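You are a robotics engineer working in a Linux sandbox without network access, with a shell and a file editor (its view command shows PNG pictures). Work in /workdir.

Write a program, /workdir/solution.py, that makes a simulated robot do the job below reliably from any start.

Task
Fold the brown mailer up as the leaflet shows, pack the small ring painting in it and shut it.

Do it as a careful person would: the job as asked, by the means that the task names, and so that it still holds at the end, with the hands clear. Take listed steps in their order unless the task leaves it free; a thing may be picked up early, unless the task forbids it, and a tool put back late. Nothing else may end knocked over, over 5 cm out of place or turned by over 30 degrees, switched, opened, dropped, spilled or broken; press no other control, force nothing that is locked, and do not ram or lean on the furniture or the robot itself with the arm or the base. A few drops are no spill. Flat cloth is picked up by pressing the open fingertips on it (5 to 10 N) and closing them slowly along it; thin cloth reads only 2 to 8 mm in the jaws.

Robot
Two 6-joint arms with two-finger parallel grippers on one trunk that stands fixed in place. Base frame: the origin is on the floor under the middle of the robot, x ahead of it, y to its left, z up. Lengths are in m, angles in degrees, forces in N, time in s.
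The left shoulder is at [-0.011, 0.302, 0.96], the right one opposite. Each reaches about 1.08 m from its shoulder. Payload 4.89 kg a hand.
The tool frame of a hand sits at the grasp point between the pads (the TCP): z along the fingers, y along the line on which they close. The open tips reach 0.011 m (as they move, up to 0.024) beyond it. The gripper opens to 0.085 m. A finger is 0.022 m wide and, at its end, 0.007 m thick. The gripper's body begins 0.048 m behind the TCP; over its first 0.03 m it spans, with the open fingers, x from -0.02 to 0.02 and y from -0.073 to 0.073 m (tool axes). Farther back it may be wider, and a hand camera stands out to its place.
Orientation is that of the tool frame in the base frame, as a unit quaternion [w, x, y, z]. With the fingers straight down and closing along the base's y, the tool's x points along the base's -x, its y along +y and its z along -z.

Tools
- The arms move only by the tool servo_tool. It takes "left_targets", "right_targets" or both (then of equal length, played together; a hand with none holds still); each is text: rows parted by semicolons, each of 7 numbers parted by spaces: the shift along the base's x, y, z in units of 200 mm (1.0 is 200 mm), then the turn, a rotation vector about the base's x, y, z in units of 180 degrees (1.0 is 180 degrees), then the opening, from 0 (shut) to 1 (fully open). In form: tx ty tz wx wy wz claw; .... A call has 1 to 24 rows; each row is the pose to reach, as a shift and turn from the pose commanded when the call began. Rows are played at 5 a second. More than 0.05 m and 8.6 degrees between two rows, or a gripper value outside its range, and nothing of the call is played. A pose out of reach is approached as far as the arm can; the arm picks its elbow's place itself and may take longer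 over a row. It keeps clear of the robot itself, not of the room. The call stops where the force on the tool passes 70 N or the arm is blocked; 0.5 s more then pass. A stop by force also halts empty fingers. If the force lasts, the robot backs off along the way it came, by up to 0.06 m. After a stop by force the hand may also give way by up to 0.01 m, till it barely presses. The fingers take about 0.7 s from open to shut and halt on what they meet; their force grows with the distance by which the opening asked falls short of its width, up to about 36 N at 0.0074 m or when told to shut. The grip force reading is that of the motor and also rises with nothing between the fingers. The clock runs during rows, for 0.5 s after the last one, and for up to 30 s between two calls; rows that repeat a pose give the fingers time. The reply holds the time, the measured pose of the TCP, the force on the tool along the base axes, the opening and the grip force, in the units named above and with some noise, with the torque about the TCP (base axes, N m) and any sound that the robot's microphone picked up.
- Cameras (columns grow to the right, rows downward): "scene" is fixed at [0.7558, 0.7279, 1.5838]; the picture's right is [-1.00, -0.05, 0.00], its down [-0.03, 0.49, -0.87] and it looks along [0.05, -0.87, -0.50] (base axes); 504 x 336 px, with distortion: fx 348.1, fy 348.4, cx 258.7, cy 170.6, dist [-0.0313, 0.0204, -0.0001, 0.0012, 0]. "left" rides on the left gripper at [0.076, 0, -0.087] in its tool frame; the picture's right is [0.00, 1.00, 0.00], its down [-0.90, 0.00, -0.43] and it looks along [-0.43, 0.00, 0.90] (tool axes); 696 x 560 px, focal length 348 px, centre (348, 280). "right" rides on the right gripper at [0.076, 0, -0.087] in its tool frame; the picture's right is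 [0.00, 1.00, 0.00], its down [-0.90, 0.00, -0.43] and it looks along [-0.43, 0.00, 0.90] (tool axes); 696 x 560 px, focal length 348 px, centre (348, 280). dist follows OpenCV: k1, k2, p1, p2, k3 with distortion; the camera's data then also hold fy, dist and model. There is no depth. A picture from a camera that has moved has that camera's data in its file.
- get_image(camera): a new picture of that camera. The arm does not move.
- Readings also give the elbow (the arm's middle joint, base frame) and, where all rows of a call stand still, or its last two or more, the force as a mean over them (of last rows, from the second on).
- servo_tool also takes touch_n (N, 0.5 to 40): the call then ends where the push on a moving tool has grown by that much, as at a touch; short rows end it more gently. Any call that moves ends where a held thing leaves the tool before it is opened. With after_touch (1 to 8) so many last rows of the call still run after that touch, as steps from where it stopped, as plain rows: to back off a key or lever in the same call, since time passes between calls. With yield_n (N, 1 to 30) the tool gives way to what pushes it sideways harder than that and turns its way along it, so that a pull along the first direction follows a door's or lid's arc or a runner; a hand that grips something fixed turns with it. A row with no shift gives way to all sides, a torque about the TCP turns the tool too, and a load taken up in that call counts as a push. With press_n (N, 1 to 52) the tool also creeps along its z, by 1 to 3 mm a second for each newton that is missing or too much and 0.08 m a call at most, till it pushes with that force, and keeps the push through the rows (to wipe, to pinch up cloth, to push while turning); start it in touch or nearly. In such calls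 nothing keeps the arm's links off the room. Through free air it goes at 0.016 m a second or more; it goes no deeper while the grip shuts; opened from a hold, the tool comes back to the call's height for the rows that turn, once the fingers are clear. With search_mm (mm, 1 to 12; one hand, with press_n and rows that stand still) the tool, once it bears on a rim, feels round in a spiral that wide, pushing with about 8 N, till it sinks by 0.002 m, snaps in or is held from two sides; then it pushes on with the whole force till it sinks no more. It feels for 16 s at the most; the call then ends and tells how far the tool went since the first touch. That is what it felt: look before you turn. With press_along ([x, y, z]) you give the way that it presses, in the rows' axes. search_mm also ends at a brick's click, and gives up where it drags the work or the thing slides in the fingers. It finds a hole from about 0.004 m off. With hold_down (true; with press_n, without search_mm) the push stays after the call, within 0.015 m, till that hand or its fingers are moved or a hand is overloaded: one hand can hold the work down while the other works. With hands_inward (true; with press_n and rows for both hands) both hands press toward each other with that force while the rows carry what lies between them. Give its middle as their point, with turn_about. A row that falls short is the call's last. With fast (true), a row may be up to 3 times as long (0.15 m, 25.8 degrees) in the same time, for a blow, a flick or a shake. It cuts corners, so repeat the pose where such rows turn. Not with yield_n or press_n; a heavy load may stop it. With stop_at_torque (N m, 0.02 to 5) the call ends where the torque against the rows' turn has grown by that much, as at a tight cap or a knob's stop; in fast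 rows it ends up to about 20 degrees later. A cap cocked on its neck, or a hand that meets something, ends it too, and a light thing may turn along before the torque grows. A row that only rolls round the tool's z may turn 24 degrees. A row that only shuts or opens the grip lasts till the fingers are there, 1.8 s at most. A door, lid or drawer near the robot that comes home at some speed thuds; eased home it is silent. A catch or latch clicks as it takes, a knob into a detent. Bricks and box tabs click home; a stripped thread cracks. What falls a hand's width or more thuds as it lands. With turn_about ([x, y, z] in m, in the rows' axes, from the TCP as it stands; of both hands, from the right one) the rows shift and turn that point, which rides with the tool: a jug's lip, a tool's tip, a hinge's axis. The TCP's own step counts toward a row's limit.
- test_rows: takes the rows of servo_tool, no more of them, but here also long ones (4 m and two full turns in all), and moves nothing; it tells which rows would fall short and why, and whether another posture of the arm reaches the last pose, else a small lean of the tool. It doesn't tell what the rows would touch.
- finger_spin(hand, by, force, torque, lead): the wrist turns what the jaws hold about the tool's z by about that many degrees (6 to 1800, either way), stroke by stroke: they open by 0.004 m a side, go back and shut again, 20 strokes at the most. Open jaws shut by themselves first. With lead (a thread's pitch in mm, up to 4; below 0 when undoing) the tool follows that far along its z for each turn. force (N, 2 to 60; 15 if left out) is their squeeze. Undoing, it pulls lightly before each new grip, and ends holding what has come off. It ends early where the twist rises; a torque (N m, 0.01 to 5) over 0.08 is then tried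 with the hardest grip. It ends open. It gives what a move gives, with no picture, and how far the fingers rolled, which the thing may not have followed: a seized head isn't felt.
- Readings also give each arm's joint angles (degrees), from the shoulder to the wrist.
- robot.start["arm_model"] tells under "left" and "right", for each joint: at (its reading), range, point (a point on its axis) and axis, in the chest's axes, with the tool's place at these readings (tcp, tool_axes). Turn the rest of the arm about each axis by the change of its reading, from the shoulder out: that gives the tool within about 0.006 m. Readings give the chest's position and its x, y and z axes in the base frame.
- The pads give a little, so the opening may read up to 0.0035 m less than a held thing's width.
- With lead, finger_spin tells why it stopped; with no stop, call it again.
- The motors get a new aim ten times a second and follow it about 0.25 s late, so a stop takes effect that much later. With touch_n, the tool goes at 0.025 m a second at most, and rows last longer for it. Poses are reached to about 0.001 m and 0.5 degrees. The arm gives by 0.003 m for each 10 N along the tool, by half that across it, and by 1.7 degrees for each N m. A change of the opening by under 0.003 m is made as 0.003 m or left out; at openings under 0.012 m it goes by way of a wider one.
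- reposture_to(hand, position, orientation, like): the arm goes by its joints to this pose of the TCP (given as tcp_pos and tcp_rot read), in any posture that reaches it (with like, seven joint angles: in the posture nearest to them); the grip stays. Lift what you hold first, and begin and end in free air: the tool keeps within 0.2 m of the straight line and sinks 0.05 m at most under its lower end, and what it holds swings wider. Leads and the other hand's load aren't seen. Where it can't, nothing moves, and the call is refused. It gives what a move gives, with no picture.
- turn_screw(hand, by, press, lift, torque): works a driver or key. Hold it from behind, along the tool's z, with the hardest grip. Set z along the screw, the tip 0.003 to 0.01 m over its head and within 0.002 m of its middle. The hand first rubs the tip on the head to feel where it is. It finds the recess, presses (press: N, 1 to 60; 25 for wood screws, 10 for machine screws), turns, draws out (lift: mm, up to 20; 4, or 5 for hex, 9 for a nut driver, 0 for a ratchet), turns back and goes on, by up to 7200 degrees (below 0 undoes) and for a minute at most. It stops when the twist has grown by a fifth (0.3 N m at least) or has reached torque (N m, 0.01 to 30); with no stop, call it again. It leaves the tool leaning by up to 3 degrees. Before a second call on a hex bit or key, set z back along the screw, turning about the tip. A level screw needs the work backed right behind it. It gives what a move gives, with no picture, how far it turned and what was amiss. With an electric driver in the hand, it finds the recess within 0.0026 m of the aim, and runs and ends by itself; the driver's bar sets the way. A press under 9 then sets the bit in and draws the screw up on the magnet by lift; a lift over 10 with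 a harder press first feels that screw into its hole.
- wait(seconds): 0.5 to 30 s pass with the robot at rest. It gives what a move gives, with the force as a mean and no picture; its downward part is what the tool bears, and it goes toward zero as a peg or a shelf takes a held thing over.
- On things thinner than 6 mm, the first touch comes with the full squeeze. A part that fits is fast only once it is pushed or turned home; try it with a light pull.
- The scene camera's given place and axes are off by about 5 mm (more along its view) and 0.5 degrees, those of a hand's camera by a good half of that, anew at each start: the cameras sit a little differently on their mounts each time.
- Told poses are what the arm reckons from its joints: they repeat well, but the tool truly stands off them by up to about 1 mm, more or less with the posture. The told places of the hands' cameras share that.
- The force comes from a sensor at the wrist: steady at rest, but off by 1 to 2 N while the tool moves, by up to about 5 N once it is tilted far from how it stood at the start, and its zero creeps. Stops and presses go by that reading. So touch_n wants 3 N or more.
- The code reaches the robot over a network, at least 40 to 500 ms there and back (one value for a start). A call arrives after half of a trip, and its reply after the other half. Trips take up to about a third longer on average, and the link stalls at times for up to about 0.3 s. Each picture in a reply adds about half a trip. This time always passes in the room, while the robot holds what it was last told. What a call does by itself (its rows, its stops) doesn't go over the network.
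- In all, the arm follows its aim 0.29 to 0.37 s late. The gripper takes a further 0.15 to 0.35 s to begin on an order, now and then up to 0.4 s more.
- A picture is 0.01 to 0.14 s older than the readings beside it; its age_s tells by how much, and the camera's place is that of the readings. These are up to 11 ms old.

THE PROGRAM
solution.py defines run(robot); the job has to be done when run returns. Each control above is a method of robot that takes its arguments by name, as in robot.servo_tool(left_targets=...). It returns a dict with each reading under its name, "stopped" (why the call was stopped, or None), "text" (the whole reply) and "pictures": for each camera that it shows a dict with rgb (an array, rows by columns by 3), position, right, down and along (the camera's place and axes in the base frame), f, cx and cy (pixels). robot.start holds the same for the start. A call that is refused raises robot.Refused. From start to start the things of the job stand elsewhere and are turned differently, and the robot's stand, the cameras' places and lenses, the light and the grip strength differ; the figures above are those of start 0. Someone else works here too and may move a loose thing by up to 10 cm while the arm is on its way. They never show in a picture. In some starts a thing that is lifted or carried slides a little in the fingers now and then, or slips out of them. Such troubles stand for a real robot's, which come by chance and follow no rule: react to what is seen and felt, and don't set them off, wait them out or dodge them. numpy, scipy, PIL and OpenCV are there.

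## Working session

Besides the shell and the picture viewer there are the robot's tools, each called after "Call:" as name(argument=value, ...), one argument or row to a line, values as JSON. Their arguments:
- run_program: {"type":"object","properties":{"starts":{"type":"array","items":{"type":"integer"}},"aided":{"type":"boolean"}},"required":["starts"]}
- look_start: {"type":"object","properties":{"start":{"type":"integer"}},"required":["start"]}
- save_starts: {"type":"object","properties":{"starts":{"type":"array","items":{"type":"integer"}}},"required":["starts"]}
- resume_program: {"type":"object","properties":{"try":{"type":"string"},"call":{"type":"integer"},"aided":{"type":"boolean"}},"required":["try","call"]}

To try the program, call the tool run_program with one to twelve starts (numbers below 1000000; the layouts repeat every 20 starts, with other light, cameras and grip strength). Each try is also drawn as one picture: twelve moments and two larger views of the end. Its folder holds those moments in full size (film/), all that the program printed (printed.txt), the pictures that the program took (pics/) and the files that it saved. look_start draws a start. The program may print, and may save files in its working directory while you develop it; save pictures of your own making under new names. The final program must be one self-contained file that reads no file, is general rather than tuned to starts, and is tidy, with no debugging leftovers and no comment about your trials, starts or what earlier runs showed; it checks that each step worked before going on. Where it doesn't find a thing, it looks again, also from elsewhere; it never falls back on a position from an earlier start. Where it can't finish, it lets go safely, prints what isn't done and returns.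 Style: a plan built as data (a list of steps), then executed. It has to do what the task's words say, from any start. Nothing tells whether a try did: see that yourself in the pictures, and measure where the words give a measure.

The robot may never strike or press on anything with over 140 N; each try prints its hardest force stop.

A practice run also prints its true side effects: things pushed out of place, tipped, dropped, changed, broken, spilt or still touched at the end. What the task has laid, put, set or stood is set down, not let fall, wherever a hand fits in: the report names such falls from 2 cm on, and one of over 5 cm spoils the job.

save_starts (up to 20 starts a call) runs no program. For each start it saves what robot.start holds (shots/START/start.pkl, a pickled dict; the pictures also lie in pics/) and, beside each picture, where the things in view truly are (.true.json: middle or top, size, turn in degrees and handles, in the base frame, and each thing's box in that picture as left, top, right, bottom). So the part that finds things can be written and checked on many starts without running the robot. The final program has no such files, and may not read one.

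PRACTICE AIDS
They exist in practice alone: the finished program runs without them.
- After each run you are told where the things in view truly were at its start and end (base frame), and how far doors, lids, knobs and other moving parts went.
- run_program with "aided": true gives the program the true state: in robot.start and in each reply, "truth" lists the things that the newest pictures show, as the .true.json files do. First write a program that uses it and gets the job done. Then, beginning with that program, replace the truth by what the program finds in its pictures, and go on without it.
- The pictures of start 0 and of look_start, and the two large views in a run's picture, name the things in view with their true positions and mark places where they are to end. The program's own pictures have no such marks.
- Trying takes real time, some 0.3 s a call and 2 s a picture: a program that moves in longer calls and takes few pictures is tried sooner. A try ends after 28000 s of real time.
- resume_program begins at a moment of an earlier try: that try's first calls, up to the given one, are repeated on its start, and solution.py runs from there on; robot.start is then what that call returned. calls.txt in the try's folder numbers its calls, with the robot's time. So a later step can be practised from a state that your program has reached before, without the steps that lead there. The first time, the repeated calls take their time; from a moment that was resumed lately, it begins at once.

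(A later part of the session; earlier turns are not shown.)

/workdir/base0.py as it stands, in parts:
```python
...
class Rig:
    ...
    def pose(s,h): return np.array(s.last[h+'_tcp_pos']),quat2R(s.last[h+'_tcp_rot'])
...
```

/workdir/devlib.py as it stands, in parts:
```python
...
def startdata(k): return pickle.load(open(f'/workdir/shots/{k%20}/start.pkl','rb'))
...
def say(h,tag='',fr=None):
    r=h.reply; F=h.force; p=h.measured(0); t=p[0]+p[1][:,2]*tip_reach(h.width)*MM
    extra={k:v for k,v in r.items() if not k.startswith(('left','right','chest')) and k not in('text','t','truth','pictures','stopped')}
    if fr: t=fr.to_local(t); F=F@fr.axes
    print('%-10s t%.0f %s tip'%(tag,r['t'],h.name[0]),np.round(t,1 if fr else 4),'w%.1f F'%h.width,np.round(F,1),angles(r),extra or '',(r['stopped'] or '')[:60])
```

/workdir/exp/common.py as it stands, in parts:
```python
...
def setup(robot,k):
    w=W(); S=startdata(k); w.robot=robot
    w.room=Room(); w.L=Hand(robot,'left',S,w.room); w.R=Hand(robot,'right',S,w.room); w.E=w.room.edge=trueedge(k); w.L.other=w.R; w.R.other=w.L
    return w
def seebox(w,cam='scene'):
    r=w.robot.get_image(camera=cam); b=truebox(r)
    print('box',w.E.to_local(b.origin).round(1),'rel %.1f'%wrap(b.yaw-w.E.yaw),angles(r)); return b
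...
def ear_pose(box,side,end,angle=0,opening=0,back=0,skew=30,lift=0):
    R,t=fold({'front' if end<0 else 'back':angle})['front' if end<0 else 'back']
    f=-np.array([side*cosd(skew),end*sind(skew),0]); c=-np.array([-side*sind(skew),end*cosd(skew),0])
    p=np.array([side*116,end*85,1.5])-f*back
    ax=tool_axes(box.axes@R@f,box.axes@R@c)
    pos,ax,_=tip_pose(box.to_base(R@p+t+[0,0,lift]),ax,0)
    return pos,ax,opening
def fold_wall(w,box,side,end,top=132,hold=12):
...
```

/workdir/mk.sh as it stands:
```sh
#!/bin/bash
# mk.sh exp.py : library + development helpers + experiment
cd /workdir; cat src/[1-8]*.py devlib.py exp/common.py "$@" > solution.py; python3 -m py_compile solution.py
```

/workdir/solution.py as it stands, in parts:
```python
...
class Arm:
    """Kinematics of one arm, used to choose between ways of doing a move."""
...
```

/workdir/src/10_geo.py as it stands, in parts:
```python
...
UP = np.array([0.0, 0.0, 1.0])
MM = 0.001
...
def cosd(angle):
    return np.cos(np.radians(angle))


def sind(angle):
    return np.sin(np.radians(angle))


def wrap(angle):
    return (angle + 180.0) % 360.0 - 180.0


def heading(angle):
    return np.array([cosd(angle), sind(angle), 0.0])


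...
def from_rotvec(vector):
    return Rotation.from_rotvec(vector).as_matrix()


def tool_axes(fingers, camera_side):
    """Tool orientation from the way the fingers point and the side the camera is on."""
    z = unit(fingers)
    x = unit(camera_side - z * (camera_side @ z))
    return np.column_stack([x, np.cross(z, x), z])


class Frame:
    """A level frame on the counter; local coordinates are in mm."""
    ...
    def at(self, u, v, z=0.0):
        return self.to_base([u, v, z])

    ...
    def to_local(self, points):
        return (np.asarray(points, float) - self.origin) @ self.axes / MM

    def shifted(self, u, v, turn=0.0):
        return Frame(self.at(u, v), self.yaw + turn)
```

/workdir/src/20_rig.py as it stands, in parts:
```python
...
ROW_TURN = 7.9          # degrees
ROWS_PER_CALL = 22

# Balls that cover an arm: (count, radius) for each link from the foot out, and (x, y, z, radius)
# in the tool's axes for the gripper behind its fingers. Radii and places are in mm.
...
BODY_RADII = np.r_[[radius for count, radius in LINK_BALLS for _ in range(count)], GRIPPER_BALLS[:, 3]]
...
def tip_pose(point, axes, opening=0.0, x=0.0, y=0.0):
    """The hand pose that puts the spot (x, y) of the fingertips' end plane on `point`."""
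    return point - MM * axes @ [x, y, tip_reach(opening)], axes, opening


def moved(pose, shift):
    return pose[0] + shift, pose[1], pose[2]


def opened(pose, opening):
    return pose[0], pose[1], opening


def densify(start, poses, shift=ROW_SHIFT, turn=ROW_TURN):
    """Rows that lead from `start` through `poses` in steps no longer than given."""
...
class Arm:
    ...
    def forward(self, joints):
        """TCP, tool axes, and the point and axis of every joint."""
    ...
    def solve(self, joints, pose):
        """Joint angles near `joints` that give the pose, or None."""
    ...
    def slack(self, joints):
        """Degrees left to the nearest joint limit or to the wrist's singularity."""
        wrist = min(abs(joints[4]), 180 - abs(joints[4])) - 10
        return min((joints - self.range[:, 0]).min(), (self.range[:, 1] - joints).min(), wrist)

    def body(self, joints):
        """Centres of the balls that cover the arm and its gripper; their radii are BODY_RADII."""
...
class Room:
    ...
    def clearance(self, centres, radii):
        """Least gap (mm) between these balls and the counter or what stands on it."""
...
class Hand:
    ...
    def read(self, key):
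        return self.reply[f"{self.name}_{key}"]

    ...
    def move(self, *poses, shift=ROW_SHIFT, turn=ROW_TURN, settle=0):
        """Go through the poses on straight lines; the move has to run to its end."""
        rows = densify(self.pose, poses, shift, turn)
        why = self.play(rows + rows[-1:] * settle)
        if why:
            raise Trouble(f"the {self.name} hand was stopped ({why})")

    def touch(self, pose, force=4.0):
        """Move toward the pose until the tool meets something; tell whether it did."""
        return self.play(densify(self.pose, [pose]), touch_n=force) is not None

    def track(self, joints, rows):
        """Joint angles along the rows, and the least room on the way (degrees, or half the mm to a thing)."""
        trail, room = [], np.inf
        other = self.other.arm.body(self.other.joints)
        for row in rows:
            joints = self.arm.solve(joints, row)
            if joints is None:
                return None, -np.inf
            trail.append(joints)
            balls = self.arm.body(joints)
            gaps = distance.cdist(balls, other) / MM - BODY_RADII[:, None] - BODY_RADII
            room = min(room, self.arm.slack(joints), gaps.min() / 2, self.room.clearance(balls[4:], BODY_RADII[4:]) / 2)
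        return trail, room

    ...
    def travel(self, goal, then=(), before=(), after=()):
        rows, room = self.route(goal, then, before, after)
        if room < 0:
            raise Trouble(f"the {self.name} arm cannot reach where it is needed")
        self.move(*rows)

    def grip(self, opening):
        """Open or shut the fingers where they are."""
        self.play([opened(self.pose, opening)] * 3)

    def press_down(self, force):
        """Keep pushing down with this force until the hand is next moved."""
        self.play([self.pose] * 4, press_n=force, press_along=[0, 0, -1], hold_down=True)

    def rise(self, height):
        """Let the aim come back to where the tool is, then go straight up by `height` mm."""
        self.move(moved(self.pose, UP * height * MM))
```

View /workdir/runs/016_start2/film.png

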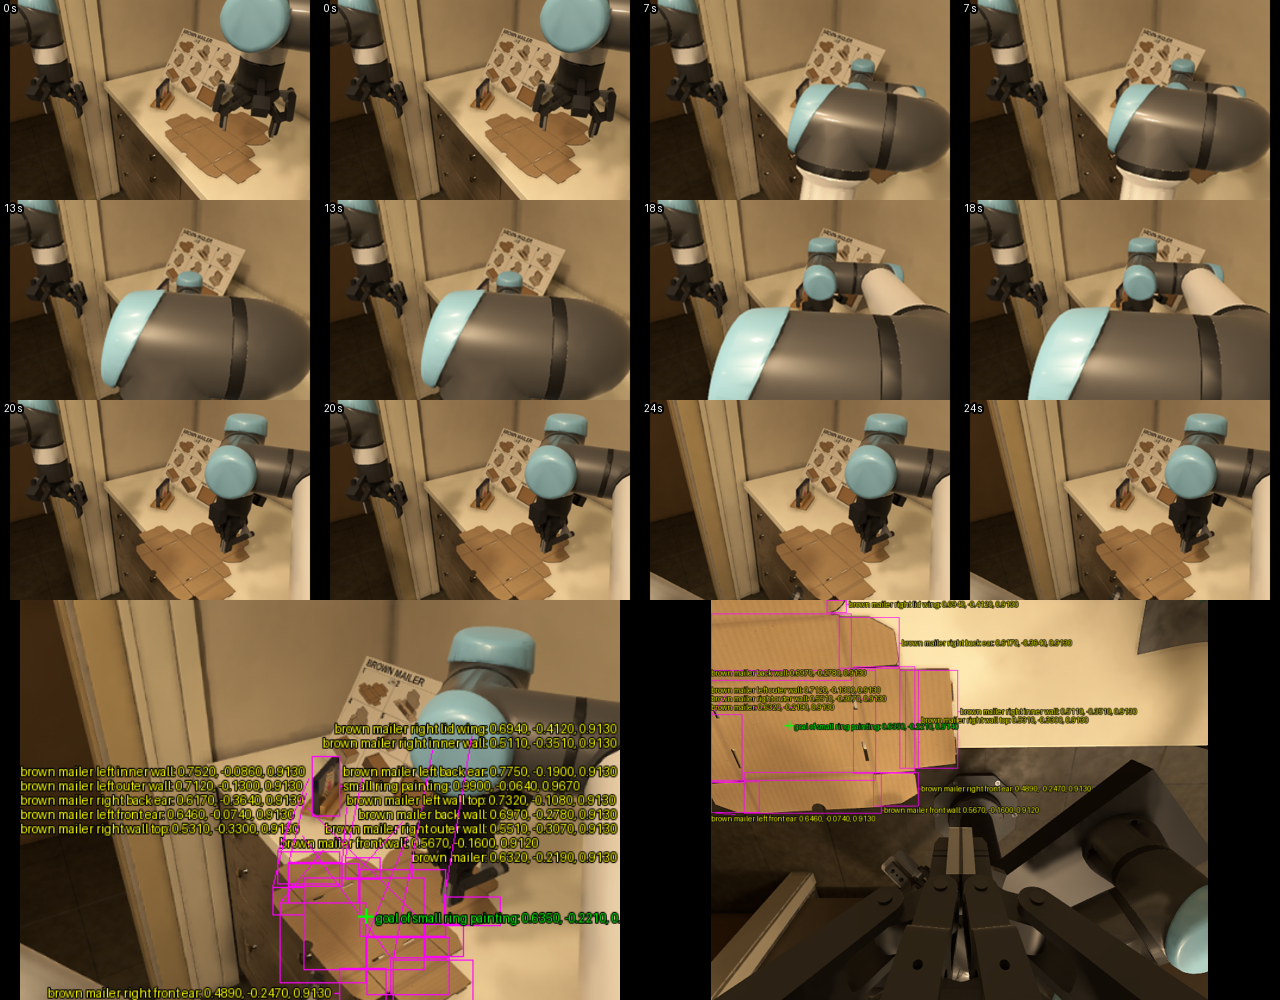

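```bash
cd /workdir && python3 - <<'EOF'
s=open('src/20_rig.py').read()
s=s.replace("room = min(room, self.arm.slack(joints), gaps.min() / 2, self.room.clearance(balls[4:], BODY_RADII[4:]) / 2)","gap = min(gaps.min() - ARM_GAP, self.room.clearance(balls[4:], BODY_RADII[4:]))\n            room = min(room, self.arm.slack(joints), gap / 2)")
s=s.replace("ROWS_PER_CALL = 22\n","ROWS_PER_CALL = 22\nARM_GAP = 35.0          # mm that the robot keeps between its arms\n")
open('src/20_rig.py','w').write(s)
EOF
cat >> exp/common.py <<'EOF'
def pinch_pose(box,spot,beta,cam,opening=0,back=0,lift=0):
    out=heading(box.yaw+beta); ax=tool_axes(-out,cam*np.cross(UP,out))
    return tip_pose(box.at(*spot,1.5+lift)+out*back*MM,ax,0)[0],ax,opening
def about_centroid(a,b,n):
    ca,cb=a.at(0,58),b.at(0,58)
    return [Frame(ca+t*(cb-ca),a.yaw+t*(b.yaw-a.yaw)).shifted(0,-58) for t in np.linspace(0,1,n)]
EOF
cat > exp/e12.py <<'EOF'
def run(robot):
    w=setup(robot,2); E=w.E; L=w.L
    box=seebox(w); side=1
    mid=Frame(E.at(60,90),box.yaw-52).shifted(0,-58)
    P=[pinch_pose(f,(45,-88),-75,1,lift=0.7) for f in about_centroid(box,mid,9)]
    L.travel(pinch_pose(box,(45,-88),-75,1,40,70),then=P,after=[pinch_pose(box,(45,-88),-75,1,40)]); say(L,'at wall',box)
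    L.grip(0); say(L,'pinched',box)
    L.move(*P,shift=0.02); say(L,'turned',mid)
    L.grip(30); L.move(pinch_pose(mid,(45,-88),-75,1,40,70))
    box=seebox(w)
    goal=Frame(E.at(0,97),box.yaw+wrap(E.yaw-90-box.yaw))
    P=[ear_pose(f,side,-1,lift=0.7) for f in about_centroid(box,goal,9)]
    L.travel(ear_pose(box,side,-1,0,40,back=70),then=P,after=[ear_pose(box,side,-1,0,40)]); say(L,'at ear',box)
    L.grip(0); say(L,'pinched',box)
    L.move(*P,shift=0.02); say(L,'turned',goal)
    fold_wall(w,goal,side,-1)
    box=seebox(w)
    P=[ear_pose(box,side,1,a) for a in range(0,135,7)]
    L.travel(ear_pose(box,side,1,0,40,back=70),before=[moved(L.pose,-0.08*E.v)],then=P,after=[ear_pose(box,side,1,0,40)]); say(L,'at ear',box)
    L.grip(0); say(L,'pinched',box)
    fold_wall(w,box,side,1)
    box=seebox(w); seebox(w,'left')
EOF
./mk.sh exp/e12.py
```

```text
(no output)
```

Call:
resume_program(
  try="015_start2",
  call=10,
  aided=true,
)

```text
start 2: the program ran to its end; ended at 95 s after 25 calls; force stops 0; side effects: none; picture: runs/017_start2/film.png
truly, at the start (base frame, m): brown mailer middle [0.745, -0.301, 0.913], turned -132.0 degrees; small ring painting middle [0.99, -0.064, 0.967], turned -8.0 degrees; brown mailer inside top [0.748, -0.304, 0.914], turned -132.0 degrees; brown mailer right front ear middle [0.602, -0.329, 0.913], turned to -0.0 degrees (shut 90.0, open 0.0); brown mailer right inner wall middle [0.625, -0.434, 0.913], turned to 0.0 degrees (shut 90.0, open 0.0); brown mailer right wall top middle [0.645, -0.412, 0.913], turned to -0.0 degrees (shut 90.0, open 0.0); brown mailer right outer wall middle [0.665, -0.39, 0.913], turned to -0.0 degrees (shut 90.0, open 0.0)
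truly, at the end (base frame, m): brown mailer middle [0.69, -0.224, 0.912], turned 134.0 degrees; small ring painting middle [0.99, -0.064, 0.967], turned -8.0 degrees; brown mailer inside top [0.687, -0.227, 0.914], turned 134.0 degrees; brown mailer right back ear middle [0.56, -0.187, 0.937], turned to 0.4 degrees (shut 90.0, open 0.0); brown mailer right inner wall middle [0.565, -0.095, 0.912], turned to -0.0 degrees (shut 90.0, open 0.0); brown mailer right lid wing middle [0.554, -0.215, 1.023], turned to 0.3 degrees (shut 90.0, open 0.0); brown mailer right wall top middle [0.586, -0.117, 0.912], turned to -0.0 degrees (shut 90.0, open 0.0); brown mailer right outer wall middle [0.606, -0.138, 0.912], turned to -0.1 degrees (shut 90.0, open 0.0); brown mailer right front ear middle [0.657, -0.093, 0.937], turned to 0.3 degrees (shut 90.0, open 0.0); brown mailer tuck flap middle [0.609, -0.302, 1.101], turned to 0.0 degrees (shut 90.0, open 0.0); brown mailer back wall middle [0.641, -0.272, 0.938], turned to 74.9 degrees (shut 90.0, open 0.0); brown mailer lid middle [0.625, -0.287, 1.022], turned to 0.0 degrees (shut 90.0, open 0.0); brown mailer front wall middle [0.738, -0.177, 0.938], turned to 77.1 degrees (shut 90.0, open 0.0); brown mailer left lid wing middle [0.695, -0.36, 1.023], turned to 0.0 degrees (shut 90.0, open 0.0); brown mailer left back ear middle [0.723, -0.355, 0.937], turned to 0.1 degrees (shut 90.0, open 0.0); brown mailer left outer wall middle [0.774, -0.31, 0.913], turned to 0.0 degrees (shut 90.0, open 0.0)
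truly, parts that move: brown mailer right front ear turns from 90 (shut) to 0 (open) degrees: -0 at the start, -0.4 to 0.3 on the way, 0.3 at the end; brown mailer right inner wall turns from 90 (shut) to 0 (open) degrees: 0 at the start, 0 to 0 on the way, -0 at the end; brown mailer right wall top turns from 90 (shut) to 0 (open) degrees: -0 at the start, -0 to -0 on the way, -0 at the end; brown mailer right outer wall turns from 90 (shut) to 0 (open) degrees: -0 at the start, -0.1 to -0 on the way, -0.1 at the end; brown mailer right back ear turns from 90 (shut) to 0 (open) degrees: 0 at the start, -0.2 to 0.4 on the way, 0.4 at the end; brown mailer front wall turns from 90 (shut) to 0 (open) degrees: 0.1 at the start, -0.2 to 131.1 on the way, 77.1 at the end; brown mailer back wall turns from 90 (shut) to 0 (open) degrees: -0.1 at the start, -0.5 to 131.3 on the way, 74.9 at the end; brown mailer left front ear turns from 90 (shut) to 0 (open) degrees: 0.1 at the start, 0.1 to 0.1 on the way, 0.1 at the end
box [39.9 53.7  0. ] rel 3.5  ([0.632, -0.219, 0.913], -132.0, 0)
at wall    t25 l tip [ 46.  -89.9   1.4] w39.6 F [ 0.7 -1.8 -0.9]  ([0.632, -0.219, 0.913], -132.0, 0)  
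pinched    t27 l tip [ 44.2 -87.6   1.7] w3.0 F [ 0.7 -1.9 -0.2]  ([0.632, -0.219, 0.913], -132.0, 0)  
turned     t30 l tip [ 45.2 -87.9   1.7] w3.0 F [3.2 1.  0.4]  ([0.647, -0.201, 0.913], 176.0, 0)  
box [17.  52.1  0. ] rel -48.5  ([0.647, -0.201, 0.913], 176.0, 0)
at ear     t36 l tip [117.5 -86.2   1.7] w40.0 F [ 2.2  0.1 -1. ]  ([0.647, -0.201, 0.913], 176.0, 0)  
pinched    t38 l tip [115.8 -85.1   1.8] w3.0 F [ 2.4 -0.  -0.7]  ([0.647, -0.201, 0.913], 176.0, 0)  
turned     t41 l tip [115.7 -84.3   2.2] w3.0 F [2.3 2.9 0.8]  ([0.691, -0.223, 0.913], 135.0, 0)  
top        t46 l tip [116.3 -45.9  20.4] w3.3 F [1.7 0.  0.4] front 131 ([0.691, -0.223, 0.913], 135.0, 0)  
back       t61 l tip [115.9 -64.3  25.6] w3.0 F [ 1.5  1.3 -1.2] front 82 ([0.69, -0.223, 0.913], 134.0, 0)  
open       t63 l tip [116.  -64.4  25.9] w24.8 F [ 1.5  1.4 -0.8] front 78 ([0.69, -0.223, 0.913], 134.0, 0)  
out        t64 l tip [167.9 -68.9  54.6] w24.8 F [ 1.4  1.  -0.9] front 78 ([0.69, -0.223, 0.913], 134.0, 0)  
box [ 1.3 97.8  0. ] rel -90.4 front 78 ([0.69, -0.223, 0.913], 134.0, 0)
at ear     t69 l tip [117.3  85.7   1.3] w40.0 F [ 1.6  0.9 -0.9] front 78 ([0.69, -0.223, 0.913], 134.0, 0)  
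pinched    t71 l tip [115.8  84.7   1.7] w3.0 F [1.5 1.  0.6] front 78 ([0.69, -0.223, 0.913], 134.0, 1)  
top        t76 l tip [115.9  45.8  20.5] w3.3 F [1.6 2.5 0.4] back 131, front 77 ([0.69, -0.224, 0.913], 134.0, 0)  
back       t91 l tip [116.3  65.1  26. ] w3.0 F [ 1.5  1.  -0.9] back 82, front 77 ([0.69, -0.224, 0.913], 134.0, 0)  
open       t93 l tip [116.5  65.1  26.2] w24.8 F [ 1.2  1.2 -1.1] back 75, front 77 ([0.69, -0.224, 0.912], 134.0, 0)  
out        t94 l tip [167.8  69.   54.4] w24.8 F [ 1.   1.6 -1.3] back 75, front 77 ([0.69, -0.224, 0.912], 134.0, 0)  
box [ 2.  98.5  0. ] rel -90.4 back 75, front 77 ([0.69, -0.224, 0.912], 134.0, 0)
box [ 2.  98.5  0. ] rel -90.4 back 75, front 77 ([0.69, -0.224, 0.912], 134.0, 0)
```

```bash
cd /workdir && tail -4 runs/017_start2/calls.txt; cat >> exp/common.py <<'EOF'
def hold_base(w,box,side,u=-60,v=-12,force=22):
    h=w.R; best=None
    for cam in (-side,):
        ax=tool_axes(-UP,cam*box.u)
        P=lambda z: tip_pose(box.at(side*u,v,z),ax,0)
        up=moved(h.pose,UP*max(0,box.at(0,0,290)[2]-h.pose[0][2]))
        h.travel(P(270),before=[opened(up,0)],after=[P(9)])
    h.touch(P(-3),5); h.press_down(force); say(h,'hold',box)
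def ear_push_pose(box,side,end,phi,r=42,pitch=35,wall=77,z=22,off=0):
    H=np.array([90,61.5+29/np.tan(np.radians(wall))]); d=np.array([cosd(phi),-sind(phi)]); n=np.array([sind(phi),cosd(phi)])
    c=H+r*d+n*(1.5+off+7*abs(n[1])+11*sind(pitch)*n[0])
    ax=tool_axes(-side*box.u*cosd(pitch)-UP*sind(pitch),UP)
    return tip_pose(box.at(side*c[0],end*c[1],z),ax,0)
def fold_ear(w,box,side,end,top=145,hold=2):
    h=w.L; P=[ear_push_pose(box,side,end,a) for a in np.linspace(0,top,14)]
    s=ear_push_pose(box,side,end,0,off=16); out=side*box.u*MM
    h.travel(moved(s,out*60),then=[s]+P,after=[s]); 
    h.move(*P); say(h,'ear top',box)
    if hold: w.robot.wait(seconds=hold)
    h.move(moved(P[-1],out*125)); say(h,'ear out',box)
def side_pose(box,side,u,z,pitch,opening,v=-8):
    "the pad corner of the outer (lower) finger at (u, z)"
    f=-side*box.u*cosd(pitch)-UP*sind(pitch); b=-side*box.u*sind(pitch)+UP*cosd(pitch)
    ax=tool_axes(f,-box.v)
    return tip_pose(box.at(side*u,v,z)+b*opening/2*MM,ax,opening)
EOF
cat > exp/e13.py <<'EOF'
def run(robot):
    w=setup(robot,2); E=w.E; L=w.L; side=1
    box=seebox(w)
    L.move(opened(moved(L.pose,-0.08*E.v),0))
    hold_base(w,box,side)
    seebox(w,'right')
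    fold_ear(w,box,side,1)
    fold_ear(w,box,side,-1)
    box=seebox(w,'right'); seebox(w,'left')
    S=lambda *a,**k: side_pose(box,side,*a,**k)
    def arc(a,r=40,pitch=None):
        pitch=-20+20*min(a,60)/60; n=np.array([sind(a),-cosd(a)]); f=np.array([-cosd(pitch),-sind(pitch)]); b=np.array([-sind(pitch),cosd(pitch)])
        c=np.array([93.2,1.5])+r*np.array([cosd(a),sind(a)])+n*(1.5+7*abs(n@b))
        return S(c[0],c[1],pitch,0)
    P=[arc(a) for a in np.linspace(0,90,10)]
    roll=[S(95,38,0,o) for o in (15,30,45)]+[S(95,38,p,45) for p in np.linspace(0,90,13)[1:]]
    L.travel(S(235,-60,-20,0),then=[S(135,-30,-20,0)]+P+roll,after=[S(135,-35,-20,0)]); say(L,'under',box)
    L.move(*P); say(L,'outer',box); seebox(w,'right')
    L.move(*roll[:3]); say(L,'open',box)
    L.move(*roll[3:9]); say(L,'half',box); seebox(w,'right')
    L.move(*roll[9:]); say(L,'vertical',box); seebox(w,'right')
    L.move(S(95,16,90,45),shift=0.008); say(L,'down',box); seebox(w,'right')
    L.move(*[S(95,16,90,o) for o in (40,35,30,25)]); say(L,'closing',box); seebox(w,'right')
    L.move(*[S(95,16,90,o) for o in (21,17,13)]); say(L,'closing',box); seebox(w,'right')
    L.move(*[S(95,16,90,o) for o in (9,9,9)]); say(L,'closed',box); seebox(w,'right')
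    L.grip(30); say(L,'opened',box); L.rise(70); seebox(w,'right')
EOF
./mk.sh exp/e13.py
```

```text
32 92.7 s servo_tool
33 94.1 s servo_tool
34 94.4 s get_image
35 94.7 s get_image
```

Call:
resume_program(
  try="017_start2",
  call=33,
  aided=true,
)

```text
start 2: the program crashed; ended at 104 s after 6 calls; force stops 0; side effects: art box is still touched; picture: runs/018_start2/film.png
truly, at the start (base frame, m): brown mailer middle [0.745, -0.301, 0.913], turned -132.0 degrees; small ring painting middle [0.99, -0.064, 0.967], turned -8.0 degrees; brown mailer inside top [0.748, -0.304, 0.914], turned -132.0 degrees; brown mailer right front ear middle [0.602, -0.329, 0.913], turned to -0.0 degrees (shut 90.0, open 0.0); brown mailer right inner wall middle [0.625, -0.434, 0.913], turned to 0.0 degrees (shut 90.0, open 0.0); brown mailer right wall top middle [0.645, -0.412, 0.913], turned to -0.0 degrees (shut 90.0, open 0.0); brown mailer right outer wall middle [0.665, -0.39, 0.913], turned to -0.0 degrees (shut 90.0, open 0.0)
truly, at the end (base frame, m): brown mailer middle [0.69, -0.224, 0.912], turned 134.0 degrees; small ring painting middle [0.99, -0.064, 0.967], turned -8.0 degrees; brown mailer inside top [0.687, -0.227, 0.914], turned 134.0 degrees; brown mailer left outer wall middle [0.774, -0.31, 0.913], turned to 0.0 degrees (shut 90.0, open 0.0); brown mailer left front ear middle [0.82, -0.261, 0.937], turned to 0.1 degrees (shut 90.0, open 0.0); brown mailer front wall middle [0.738, -0.177, 0.938], turned to 77.1 degrees (shut 90.0, open 0.0); brown mailer left wall top middle [0.794, -0.332, 0.913], turned to -0.0 degrees (shut 90.0, open 0.0); brown mailer left back ear middle [0.723, -0.355, 0.937], turned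 to 0.1 degrees (shut 90.0, open 0.0); brown mailer back wall middle [0.641, -0.272, 0.938], turned to 74.9 degrees (shut 90.0, open 0.0); brown mailer left inner wall middle [0.815, -0.353, 0.913], turned to -0.0 degrees (shut 90.0, open 0.0); brown mailer right inner wall middle [0.565, -0.095, 0.912], turned to -0.0 degrees (shut 90.0, open 0.0); brown mailer lid middle [0.625, -0.287, 1.022], turned to 0.0 degrees (shut 90.0, open 0.0); brown mailer right back ear middle [0.56, -0.187, 0.937], turned to 0.4 degrees (shut 90.0, open 0.0); brown mailer right outer wall middle [0.606, -0.138, 0.912], turned to -0.1 degrees (shut 90.0, open 0.0); brown mailer right front ear middle [0.657, -0.093, 0.937], turned to 0.3 degrees (shut 90.0, open 0.0); brown mailer tuck flap middle [0.609, -0.302, 1.101], turned to 0.0 degrees (shut 90.0, open 0.0)
truly, parts that move: brown mailer right front ear turns from 90 (shut) to 0 (open) degrees: -0 at the start, -0.4 to 0.3 on the way, 0.3 at the end; brown mailer right inner wall turns from 90 (shut) to 0 (open) degrees: 0 at the start, 0 to 0 on the way, -0 at the end; brown mailer right wall top turns from 90 (shut) to 0 (open) degrees: -0 at the start, -0 to -0 on the way, -0 at the end; brown mailer right outer wall turns from 90 (shut) to 0 (open) degrees: -0 at the start, -0.1 to -0 on the way, -0.1 at the end; brown mailer right back ear turns from 90 (shut) to 0 (open) degrees: 0 at the start, -0.2 to 0.4 on the way, 0.4 at the end; brown mailer front wall turns from 90 (shut) to 0 (open) degrees: 0.1 at the start, -0.2 to 131.1 on the way, 77.1 at the end; brown mailer back wall turns from 90 (shut) to 0 (open) degrees: -0.1 at the start, -0.5 to 131.3 on the way, 74.9 at the end; brown mailer left front ear turns from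 90 (shut) to 0 (open) degrees: 0.1 at the start, 0.1 to 0.1 on the way, 0.1 at the end
box [ 2.  98.5  0. ] rel -90.4 back 75, front 77 ([0.69, -0.224, 0.912], 134.0, 0)
hold       t104 r tip [-59.8 -12.    2.1] w0.0 F [ 1.4  3.4 16.8] back 75, front 77 ([0.69, -0.224, 0.912], 134.0, 0)  
box [ 2.  98.6  0. ] rel -90.4 back 75, front 77 ([0.69, -0.224, 0.912], 134.0, 0)
Traceback (most recent call last):
  File "solution.py", line 479, in run
    fold_ear(w,box,side,1)
    ~~~~~~~~^^^^^^^^^^^^^^
  File "solution.py", line 464, in fold_ear
    h.travel(moved(s,out*60),then=[s]+P,after=[s]);
    ~~~~~~~~^^^^^^^^^^^^^^^^^^^^^^^^^^^^^^^^^^^^^^
  File "solution.py", line 307, in travel
    raise Trouble(f"the {self.name} arm cannot reach where it is needed")
<run_path>.Trouble: the left arm cannot reach where it is needed
```

```bash
cd /workdir && cat > lib.py <<'EOF'
import glob
for _f in sorted(glob.glob('/workdir/src/[1-8]*.py'))+['/workdir/devlib.py','/workdir/exp/common.py']: exec(compile(open(_f).read(),_f,'exec'))
class Fake:
    "kinematics only"
    class Refused(Exception): pass
    def __init__(s,k):
        s.start=startdata(k); s.t=0; s.state=dict(s.start); s.calls=0
        s.arms={n:Arm(s.start['arm_model'][n],np.array(s.start['chest position'])) for n in ('left','right')}
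        s.j={n:np.array(s.start[n+'_joint angles'])[s.arms[n].used] for n in s.arms}
    def servo_tool(s,**kw):
        r={k:v for k,v in s.state.items() if k.startswith(('left_','right_','chest'))}; r['stopped']=None; s.calls+=1
        for n,a in s.arms.items():
            if n+'_targets' not in kw: continue
            p0,R0,_,_=a.forward(s.j[n]); rows=[[float(x) for x in t.split()] for t in kw[n+'_targets'].split(';')]
            assert len(rows)<=24
            if 'touch_n' in kw: rows[-1]=[x*0.5 for x in rows[-1][:6]]+rows[-1][6:]; r['stopped']='touch'
            for x in rows:
                j=a.solve(s.j[n],(p0+0.2*np.array(x[:3]),from_rotvec(np.pi*np.array(x[3:6]))@R0))
                if j is None: r[n+' hand out of reach']='fake'; break
                s.j[n]=j
            s.t+=0.2*len(rows)+0.9
            p,R,_,_=a.forward(s.j[n]); q=Rotation.from_matrix(R).as_quat()
            r[n+'_tcp_pos']=p; r[n+'_tcp_rot']=q[[3,0,1,2]]; r[n+'_gripper_width']=max(rows[-1][6]*0.085,0.003); r[n+'_joint angles']=np.insert(s.j[n],2,0)
        r['t']=s.t; s.state=r; return r
    def wait(s,seconds): s.t+=seconds; return dict(s.state,stopped=None)
def fake(k): return setup(Fake(k),k)
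def explain(h,poses,joints=None,every=1):
    j=h.joints if joints is None else joints; other=h.other.arm.body(h.other.joints)
    for i,p in enumerate(poses):
        j=h.arm.solve(j,p)
        if j is None: print('  no IK at',i); return
        b=h.arm.body(j); g=distance.cdist(b,other)/MM-BODY_RADII[:,None]-BODY_RADII
        if i%every==0: print(' ',i,h.room.edge.to_local(p[0]).round(0),j.round(0),'slack %.0f self %.0f %s room %.0f'%(h.arm.slack(j),g.min(),tuple(int(x) for x in np.unravel_index(g.argmin(),g.shape)),h.room.clearance(b[4:],BODY_RADII[4:])))
    return j
EOF
cat > exp/plan2.py <<'EOF'
from lib import *
w=fake(2); E=w.E; L=w.L; R=w.R; side=1
box=Frame(E.at(2,98),E.yaw-90.4)
L.travel(ear_pose(box,side,1,82,25,back=60)); L.move(opened(moved(L.pose,-0.08*E.v),0))
hold_base(w,box,side)
P=[ear_push_pose(box,side,1,a) for a in np.linspace(0,145,14)]
s=ear_push_pose(box,side,1,0,off=16)
explain(L,densify(L.pose,[moved(s,box.u*0.06),s]+P),every=2)
EOF
./py exp/plan2.py
```

```text
hold       t14 r tip [-59.9 -11.7   3. ] w3.0 F [0. 0. 0.]   
  0 [  72. -169.   65.] [ 39.  23. 127. 211.  88. -18.] slack 37 self 243 (22, 6) room 217
  2 [  74. -164.   62.] [ 39.  24. 127. 212.  87. -34.] slack 37 self 243 (22, 6) room 213
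  4 [  76. -158.   60.] [ 39.  25. 126. 212.  85. -50.] slack 38 self 243 (22, 6) room 206
  6 [  78. -153.   57.] [ 38.  26. 125. 211.  84. -66.] slack 39 self 242 (26, 20) room 200
  8 [  80. -148.   54.] [ 38.  26. 124. 211.  84. -81.] slack 40 self 235 (26, 20) room 194
  10 [  82. -143.   51.] [ 38.  27. 123. 209.  83. -97.] slack 41 self 231 (26, 20) room 188
  12 [  84. -138.   48.] [  38.   27.  122.  208.   83. -113.] slack 42 self 230 (26, 20) room 182
  14 [  86. -133.   46.] [  39.   28.  121.  206.   83. -129.] slack 43 self 233 (26, 20) room 175
  16 [  88. -127.   43.] [  39.   28.  120.  205.   83. -144.] slack 31 self 223 (29, 20) room 169
  18 [  90. -122.   40.] [  40.   28.  119.  203.   84. -160.] slack 15 self 208 (29, 20) room 163
  20 [  92. -117.   37.] [  40.   29.  118.  202.   85. -175.] slack -0 self 198 (29, 20) room 159
  22 [ 93. -84.  36.] [  41.   32.  112.  199.   86. -183.] slack -8 self 170 (29, 20) room 129
  24 [ 78. -54.  36.] [  39.   34.  108.  197.   85. -184.] slack -9 self 143 (29, 20) room 103
  26 [ 63. -55.  36.] [  38.   34.  108.  197.   83. -185.] slack -10 self 143 (29, 20) room 103
  28 [ 47. -50.  36.] [  36.   34.  107.  196.   82. -186.] slack -11 self 139 (29, 20) room 99
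  30 [ 35. -38.  36.] [  35.   35.  106.  195.   81. -186.] slack -11 self 131 (29, 20) room 90
  32 [ 27. -20.  36.] [  35.   37.  102.  194.   81. -186.] slack -11 self 119 (29, 20) room 77
  34 [27. -6. 36.] [  35.   38.  100.  192.   81. -186.] slack -11 self 106 (29, 21) room 67
  36 [32.  9. 36.] [  36.   40.   97.  191.   82. -186.] slack -11 self 92 (29, 21) room 59
```

```bash
cd /workdir && python3 - <<'EOF'
s=open('exp/common.py').read()
s=s.replace("c=H+r*d+n*(1.5+off+7*abs(n[1])+11*sind(pitch)*n[0])","c=H+r*d+n*(1.5+off+11*abs(n[1])+7*sind(pitch)*n[0])")
s=s.replace("ax=tool_axes(-side*box.u*cosd(pitch)-UP*sind(pitch),UP)","ax=tool_axes(-side*box.u*cosd(pitch)-UP*sind(pitch),-box.v)")
open('exp/common.py','w').write(s)
EOF
cat > exp/dry.py <<'EOF'
from lib import *
import sys
exec(open(sys.argv[1]).read())
f=Fake(2); w0=setup(f,2); E=w0.E
box0=Frame(E.at(2,98),E.yaw-90.4)
w0.L.travel(ear_pose(box0,1,1,82,25,back=60)); f.start=dict(f.state)
seebox=lambda *a: box0
run(f)
EOF
./py exp/dry.py exp/e13.py; ./mk.sh exp/e13.py
```

```text
hold       t14 r tip [-59.9 -11.7   3. ] w3.0 F [0. 0. 0.]   
ear top    t21 l tip [62.9 33.7 21.9] w3.0 F [0. 0. 0.]   
ear out    t24 l tip [187.9  33.7  21.9] w3.0 F [0. 0. 0.]   
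ear top    t30 l tip [ 62.9 -33.6  21.9] w3.0 F [0. 0. 0.]   
ear out    t33 l tip [187.9 -33.6  21.9] w3.0 F [0. 0. 0.]   Traceback (most recent call last):
  File "/workdir/exp/dry.py", line 8, in <module>
    run(f)
    ~~~^^^
  File "<string>", line 17, in run
  File "/workdir/src/20_rig.py", line 223, in travel
    raise Trouble(f"the {self.name} arm cannot reach where it is needed")
lib.Trouble: the left arm cannot reach where it is needed
```

```bash
cd /workdir && python3 - <<'EOF'
s=open('exp/e13.py').read()
s=s.replace("    L.travel(S(235,-60,-20,0),then=","    if 'explain' in globals(): explain(L,densify(L.pose,[S(235,25,0,0),S(235,-35,-20,0),S(135,-35,-20,0)]+P+roll),every=2)\n    L.travel(S(235,25,0,0),then=").replace("after=[S(135,-35,-20,0)]","after=[S(235,-45,-20,0),S(135,-35,-20,0)]")
open('exp/e13.py','w').write(s)
EOF
./py exp/dry.py exp/e13.py 2>&1 | tail -40
```

```text
hold       t14 r tip [-59.9 -11.7   3. ] w3.0 F [0. 0. 0.]   
ear top    t21 l tip [62.9 33.7 21.9] w3.0 F [0. 0. 0.]   
ear out    t24 l tip [187.9  33.7  21.9] w3.0 F [0. 0. 0.]   
ear top    t30 l tip [ 62.9 -33.6  21.9] w3.0 F [0. 0. 0.]   
ear out    t33 l tip [187.9 -33.6  21.9] w3.0 F [0. 0. 0.]   
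  0 [ -28. -120.   34.] [  25.   32.  121.  214.   72. -100.] slack 43 self 233 (26, 21) room 161
  2 [ -18. -141.   29.] [ 25.  41. 124. 240.  69. -95.] slack 33 self 270 (26, 21) room 184
  4 [  -8. -161.   25.] [ 25.  51. 122. 263.  69. -90.] slack 10 self 305 (26, 20) room 199
  6 [  -8. -160.  -21.] [ 25.  66. 111. 281.  70. -85.] slack -8 self 321 (9, 7) room 186
  8 [  -8. -126.  -43.] [ 27.  74.  98. 283.  72. -83.] slack -10 self 317 (9, 7) room 145
  10 [ -7. -60. -43.] [ 29.  76.  86. 273.  75. -84.] slack 0 self 261 (26, 25) room 79
  12 [ -7. -59.  -6.] [ 29.  69.  92. 269.  74. -85.] slack 4 self 243 (26, 25) room 82
  14 [ -7. -57.  11.] [ 29.  63.  98. 261.  74. -87.] slack 12 self 230 (26, 25) room 86
  16 [ -7. -49.  27.] [ 29.  57. 101. 252.  73. -89.] slack 21 self 210 (26, 21) room 85
  18 [ -7. -37.  38.] [ 30.  54. 101. 246.  74. -90.] slack 27 self 190 (26, 21) room 75
  20 [ -7. -21.  41.] [ 30.  55.  99. 244.  74. -90.] slack 29 self 175 (26, 21) room 59
  22 [ -7. -21.  53.] [ 30.  54.  99. 243.  74. -90.] slack 30 self 169 (26, 21) room 59
  24 [ -7. -16.  63.] [ 30.  48. 101. 232.  75. -92.] slack 41 self 150 (26, 21) room 63
  26 [-7. -9. 67.] [ 31.  40. 102. 209.  76. -96.] slack 62 self 123 (26, 21) room 73
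  28 [-7. -1. 69.] [ 32.  34.  97. 183.  79. -99.] slack 67 self 96 (26, 21) room 81
  30 [-7.  8. 69.] [  33.   33.   88.  158.   82. -100.] slack 72 self 72 (26, 21) room 88
  32 [-7. 15. 67.] [  34.   37.   74.  133.   86. -101.] slack 72 self 53 (26, 21) room 94
  34 [-7. 22. 63.] [  35.   44.   55.  107.   89. -101.] slack 53 self 26 (22, 21) room 98
Traceback (most recent call last):
  File "/workdir/exp/dry.py", line 8, in <module>
    run(f)
    ~~~^^^
  File "<string>", line 18, in run
  File "/workdir/src/20_rig.py", line 223, in travel
    raise Trouble(f"the {self.name} arm cannot reach where it is needed")
lib.Trouble: the left arm cannot reach where it is needed
```

```bash
cd /workdir && sed -i 's/ax=tool_axes(-UP,cam\*box.u)/ax=tool_axes(-UP*cosd(12)+side*box.u*sind(12),cam*box.u)/' exp/common.py && sed -i 's/pitch=-20+20\*min(a,60)\/60/pitch=-8+8*min(a,60)\/60/; s/S(235,-45,-20,0),S(135,-35,-20,0)/S(225,-15,0,0),S(215,-30,-5,0),S(135,-25,-8,0)/; s/then=\[S(135,-30,-20,0)\]+P/then=P/; /explain/d' exp/e13.py && ./py exp/dry.py exp/e13.py 2>&1 | tail -12; ./mk.sh exp/e13.py
```

```text
ear top    t30 l tip [ 62.9 -33.6  21.9] w3.0 F [0. 0. 0.]   
ear out    t34 l tip [187.9 -33.6  21.9] w3.0 F [0. 0. 0.]   
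under      t36 l tip [135.  -8. -25.] w3.0 F [0. 0. 0.]   
outer      t39 l tip [94.7 -7.9 41.6] w3.0 F [0. 0. 0.]   
open       t41 l tip [95.2 -7.9 60.6] w45.0 F [0. 0. 0.]   
half       t43 l tip [79.3 -7.9 54. ] w45.0 F [0. 0. 0.]   
vertical   t45 l tip [72.7 -7.9 38. ] w45.0 F [0. 0. 0.]   
down       t46 l tip [72.8 -7.9 16. ] w45.0 F [0. 0. 0.]   
closing    t48 l tip [82.8 -7.9 16. ] w25.0 F [0. 0. 0.]   
closing    t50 l tip [88.8 -7.9 16. ] w13.0 F [0. 0. 0.]   
closed     t51 l tip [90.8 -7.9 16. ] w9.0 F [0. 0. 0.]   
opened     t53 l tip [90.8 -7.9 16.8] w30.0 F [0. 0. 0.]   
```

Call:
resume_program(
  try="017_start2",
  call=33,
  aided=true,
)

```text
start 2: the program crashed; ended at 146 s after 27 calls; force stops 0; side effects: art box is still touched; art box right side is still touched; art box right inner is still touched; picture: runs/019_start2/film.png
truly, at the start (base frame, m): brown mailer middle [0.745, -0.301, 0.913], turned -132.0 degrees; small ring painting middle [0.99, -0.064, 0.967], turned -8.0 degrees; brown mailer inside top [0.748, -0.304, 0.914], turned -132.0 degrees; brown mailer right front ear middle [0.602, -0.329, 0.913], turned to -0.0 degrees (shut 90.0, open 0.0); brown mailer right inner wall middle [0.625, -0.434, 0.913], turned to 0.0 degrees (shut 90.0, open 0.0); brown mailer right wall top middle [0.645, -0.412, 0.913], turned to -0.0 degrees (shut 90.0, open 0.0); brown mailer right outer wall middle [0.665, -0.39, 0.913], turned to -0.0 degrees (shut 90.0, open 0.0)
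truly, at the end (base frame, m): brown mailer middle [0.691, -0.224, 0.912], turned 134.0 degrees; brown mailer right inner wall middle [0.641, -0.172, 0.972], turned to 68.2 degrees (shut 90.0, open 0.0); brown mailer right wall top middle [0.622, -0.153, 0.968], turned to 27.7 degrees (shut 90.0, open 0.0); brown mailer right outer wall middle [0.623, -0.154, 0.939], turned to 82.0 degrees (shut 90.0, open 0.0); brown mailer right front ear middle [0.66, -0.127, 0.946], turned to 86.2 degrees (shut 90.0, open 0.0); brown mailer right back ear middle [0.593, -0.191, 0.947], turned to 85.9 degrees (shut 90.0, open 0.0); brown mailer left outer wall middle [0.774, -0.31, 0.913], turned to 0.9 degrees (shut 90.0, open 0.0); brown mailer left front ear middle [0.823, -0.259, 0.936], turned to 0.1 degrees (shut 90.0, open 0.0); brown mailer front wall middle [0.742, -0.175, 0.937], turned to 68.9 degrees (shut 90.0, open 0.0); brown mailer left wall top middle [0.795, -0.332, 0.913], turned to -0.0 degrees (shut 90.0, open 0.0); brown mailer left back ear middle [0.721, -0.358, 0.936], turned to 0.1 degrees (shut 90.0, open 0.0); brown mailer back wall middle [0.639, -0.274, 0.937], turned to 66.0 degrees (shut 90.0, open 0.0); brown mailer left inner wall middle [0.815, -0.353, 0.914], turned to -0.0 degrees (shut 90.0, open 0.0); brown mailer left lid wing middle [0.683, -0.372, 1.017], turned to 0.0 degrees (shut 90.0, open 0.0); brown mailer lid middle [0.614, -0.299, 1.016], turned to 0.0 degrees (shut 90.0, open 0.0); brown mailer tuck flap middle [0.589, -0.322, 1.091], turned to 0.0 degrees (shut 90.0, open 0.0)
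truly, parts that move: brown mailer right front ear turns from 90 (shut) to 0 (open) degrees: -0 at the start, -0 to 143.2 on the way, 86.2 at the end; brown mailer right inner wall turns from 90 (shut) to 0 (open) degrees: 0 at the start, 0 to 70.3 on the way, 68.2 at the end; brown mailer right wall top turns from 90 (shut) to 0 (open) degrees: -0 at the start, -0 to 34.3 on the way, 27.7 at the end; brown mailer right outer wall turns from 90 (shut) to 0 (open) degrees: -0 at the start, -0.1 to 98.5 on the way, 82 at the end; brown mailer right back ear turns from 90 (shut) to 0 (open) degrees: 0.4 at the start, 0.4 to 143.2 on the way, 85.9 at the end; brown mailer right lid wing turns from 90 (shut) to 0 (open) degrees: 0.3 at the start, 0.3 to 0.3 on the way, 0.3 at the end; brown mailer tuck flap turns from 90 (shut) to 0 (open) degrees: 0 at the start, 0 to 0 on the way, 0 at the end; brown mailer back wall turns from 90 (shut) to 0 (open) degrees: 74.9 at the start, 65.7 to 74.9 on the way, 66 at the end
 R back ear 82, R front ear 80 ([0.69, -0.224, 0.912], 134.0, 0)
box [ 1.9 98.7  0. ] rel -90.5 back 71, front 74, R back ear 82, R front ear 80 ([0.69, -0.224, 0.912], 134.0, 0)
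under      t130 l tip [135.4  -7.9 -24.9] w0.0 F [ 2.4  1.8 -0.6] back 71, front 74, R back ear 82, R front ear 80, R outer 3 ([0.69, -0.224, 0.912], 134.0, 0)  
outer      t133 l tip [95.5 -8.2 42.1] w0.0 F [ 3.9  1.1 -1.1] back 71, front 74, R back ear 89, R front ear 89, R outer 88 ([0.691, -0.224, 0.912], 134.0, 0)  
box [ 1.6 99.   0. ] rel -90.5 back 71, front 74, R back ear 89, R front ear 89, R outer 88 ([0.691, -0.224, 0.912], 134.0, 0)
open       t134 l tip [95.5 -7.8 60.6] w45.1 F [ 3.5  1.5 -1.3] back 71, front 74, R back ear 89, R front ear 89, R inner 2, R outer 88, R top 2 ([0.691, -0.224, 0.912], 134.0, 0)  
half       t137 l tip [80.  -7.9 55.9] w45.1 F [3.3 0.8 2. ] back 69, front 72, R back ear 117, R front ear 122, R inner 13, R outer 98, R top 34 ([0.691, -0.224, 0.912], 134.0, 0)  
box [ 1.3 99.2  0. ] rel -90.4 back 69, front 71, R back ear 117, R front ear 122, R inner 13, R outer 98, R top 34 ([0.691, -0.224, 0.912], 134.0, 0)
vertical   t140 l tip [73.3 -7.9 43.4] w51.1 F [-0.   1.1  7.5] back 66, front 69, R back ear 100, R front ear 93, R inner 69, R outer 90, R top 23 ([0.691, -0.224, 0.912], 134.0, 0)  
box [ 1.3 99.2  0. ] rel -90.4 back 66, front 69, R back ear 100, R front ear 93, R inner 69, R outer 90, R top 23 ([0.691, -0.224, 0.912], 134.0, 0)
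down       t143 l tip [73.3 -7.9 22.3] w59.2 F [0.1 0.7 6.6] back 66, front 69, R back ear 98, R front ear 92, R inner 70, R outer 90, R top 23 ([0.691, -0.224, 0.912], 134.0, 0)  
box [ 1.3 99.2  0. ] rel -90.4 back 66, front 69, R back ear 98, R front ear 92, R inner 70, R outer 90, R top 23 ([0.691, -0.224, 0.912], 134.0, 0)
Traceback (most recent call last):
  File "solution.py", line 495, in run
    L.move(*[S(95,16,90,o) for o in (40,35,30,25)]); say(L,'closing',box); seebox(w,'right')
    ~~~~~~^^^^^^^^^^^^^^^^^^^^^^^^^^^^^^^^^^^^^^^^^
  File "solution.py", line 253, in move
    raise Trouble(f"the {self.name} hand was stopped ({why})")
<run_path>.Trouble: the left hand was stopped (stopped in row 4 (left hand): the held thing left the tool; the commanded pose is now the measured one)
```

```bash
cd /workdir && head -16 runs/019_start2/printed.txt | cut -c1-220; ls runs/019_start2/pics | grep png | tr '\n' ' '; cat > mont.py <<'EOF'
import sys,cv2,numpy as np,glob
# mont.py out cols scale x0 y0 x1 y1 files...
out,cols,sc=sys.argv[1],int(sys.argv[2]),float(sys.argv[3]); x0,y0,x1,y1=map(int,sys.argv[4:8])
ims=[]
for f in sys.argv[8:]:
    a=cv2.imread(f)[y0:y1,x0:x1]; a=np.clip(a*min(2.2,200/np.percentile(a,95)),0,255).astype(np.uint8)
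    a=cv2.resize(a,None,fx=sc,fy=sc,interpolation=cv2.INTER_CUBIC if sc>1 else cv2.INTER_AREA)
    cv2.putText(a,f.split('/')[-1][:-4],(4,14),0,0.5,(0,255,0),1); ims.append(a)
h=max(a.shape[0] for a in ims); wd=max(a.shape[1] for a in ims)
ims=[cv2.copyMakeBorder(a,0,h-a.shape[0],0,wd-a.shape[1],0) for a in ims]
while len(ims)%cols: ims.append(ims[0]*0)
cv2.imwrite(out,np.vstack([np.hstack(ims[i:i+cols]) for i in range(0,len(ims),cols)]))
EOF
./py mont.py v/a.png 2 0.9 0 100 696 560 $(ls runs/019_start2/pics/*_right.png | tail -5) $(ls runs/019_start2/pics/*_left.png | tail -1)
```

```text
box [ 2.  98.5  0. ] rel -90.4 back 75, front 77 ([0.69, -0.224, 0.912], 134.0, 0)
hold       t103 r tip [-60.3 -12.4   4.1] w0.0 F [ 1.6  3.1 16.5] back 75, front 77 ([0.69, -0.224, 0.912], 134.0, 0)  
box [ 2.  98.6  0. ] rel -90.4 back 75, front 77 ([0.69, -0.224, 0.912], 134.0, 0)
ear top    t112 l tip [63.4 33.3 22.5] w0.0 F [ 1.7  1.5 -0.7] back 72, front 77, R back ear 143 ([0.69, -0.224, 0.912], 134.0, 0)  
ear out    t116 l tip [188.1  33.8  22. ] w0.0 F [ 1.   1.2 -0.9] back 71, front 77, R back ear 82 ([0.69, -0.224, 0.912], 134.0, 0)  
ear top    t122 l tip [ 63.5 -33.6  22.2] w0.0 F [ 2.1  1.9 -0.6] back 71, front 75, R back ear 82, R front ear 143 ([0.69, -0.224, 0.912], 134.0, 0)  
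ear out    t126 l tip [188.2 -33.5  21.9] w0.0 F [ 1.1  1.1 -0.9] back 71, front 74, R back ear 82, R front ear 80 ([0.69, -0.224, 0.912], 134.0, 0)  
box [ 1.9 98.7  0. ] rel -90.5 back 71, front 74, R back ear 82, R front ear 80 ([0.69, -0.224, 0.912], 134.0, 0)
box [ 1.9 98.7  0. ] rel -90.5 back 71, front 74, R back ear 82, R front ear 80 ([0.69, -0.224, 0.912], 134.0, 0)
under      t130 l tip [135.4  -7.9 -24.9] w0.0 F [ 2.4  1.8 -0.6] back 71, front 74, R back ear 82, R front ear 80, R outer 3 ([0.69, -0.224, 0.912], 134.0, 0)  
outer      t133 l tip [95.5 -8.2 42.1] w0.0 F [ 3.9  1.1 -1.1] back 71, front 74, R back ear 89, R front ear 89, R outer 88 ([0.691, -0.224, 0.912], 134.0, 0)  
box [ 1.6 99.   0. ] rel -90.5 back 71, front 74, R back ear 89, R front ear 89, R outer 88 ([0.691, -0.224, 0.912], 134.0, 0)
open       t134 l tip [95.5 -7.8 60.6] w45.1 F [ 3.5  1.5 -1.3] back 71, front 74, R back ear 89, R front ear 89, R inner 2, R outer 88, R top 2 ([0.691, -0.224, 0.912], 134.0, 0)  
half       t137 l tip [80.  -7.9 55.9] w45.1 F [3.3 0.8 2. ] back 69, front 72, R back ear 117, R front ear 122, R inner 13, R outer 98, R top 34 ([0.691, -0.224, 0.912], 134.0, 0)  
box [ 1.3 99.2  0. ] rel -90.4 back 69, front 71, R back ear 117, R front ear 122, R inner 13, R outer 98, R top 34 ([0.691, -0.224, 0.912], 134.0, 0)
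vertical   t140 l tip [73.3 -7.9 43.4] w51.1 F [-0.   1.1  7.5] back 66, front 69, R back ear 100, R front ear 93, R inner 69, R outer 90, R top 23 ([0.691, -0.224, 0.912], 134.0, 0)  
049_scene.png 055_right.png 067_right.png 068_left.png 072_right.png 076_right.png 078_right.png 080_right.png 
```

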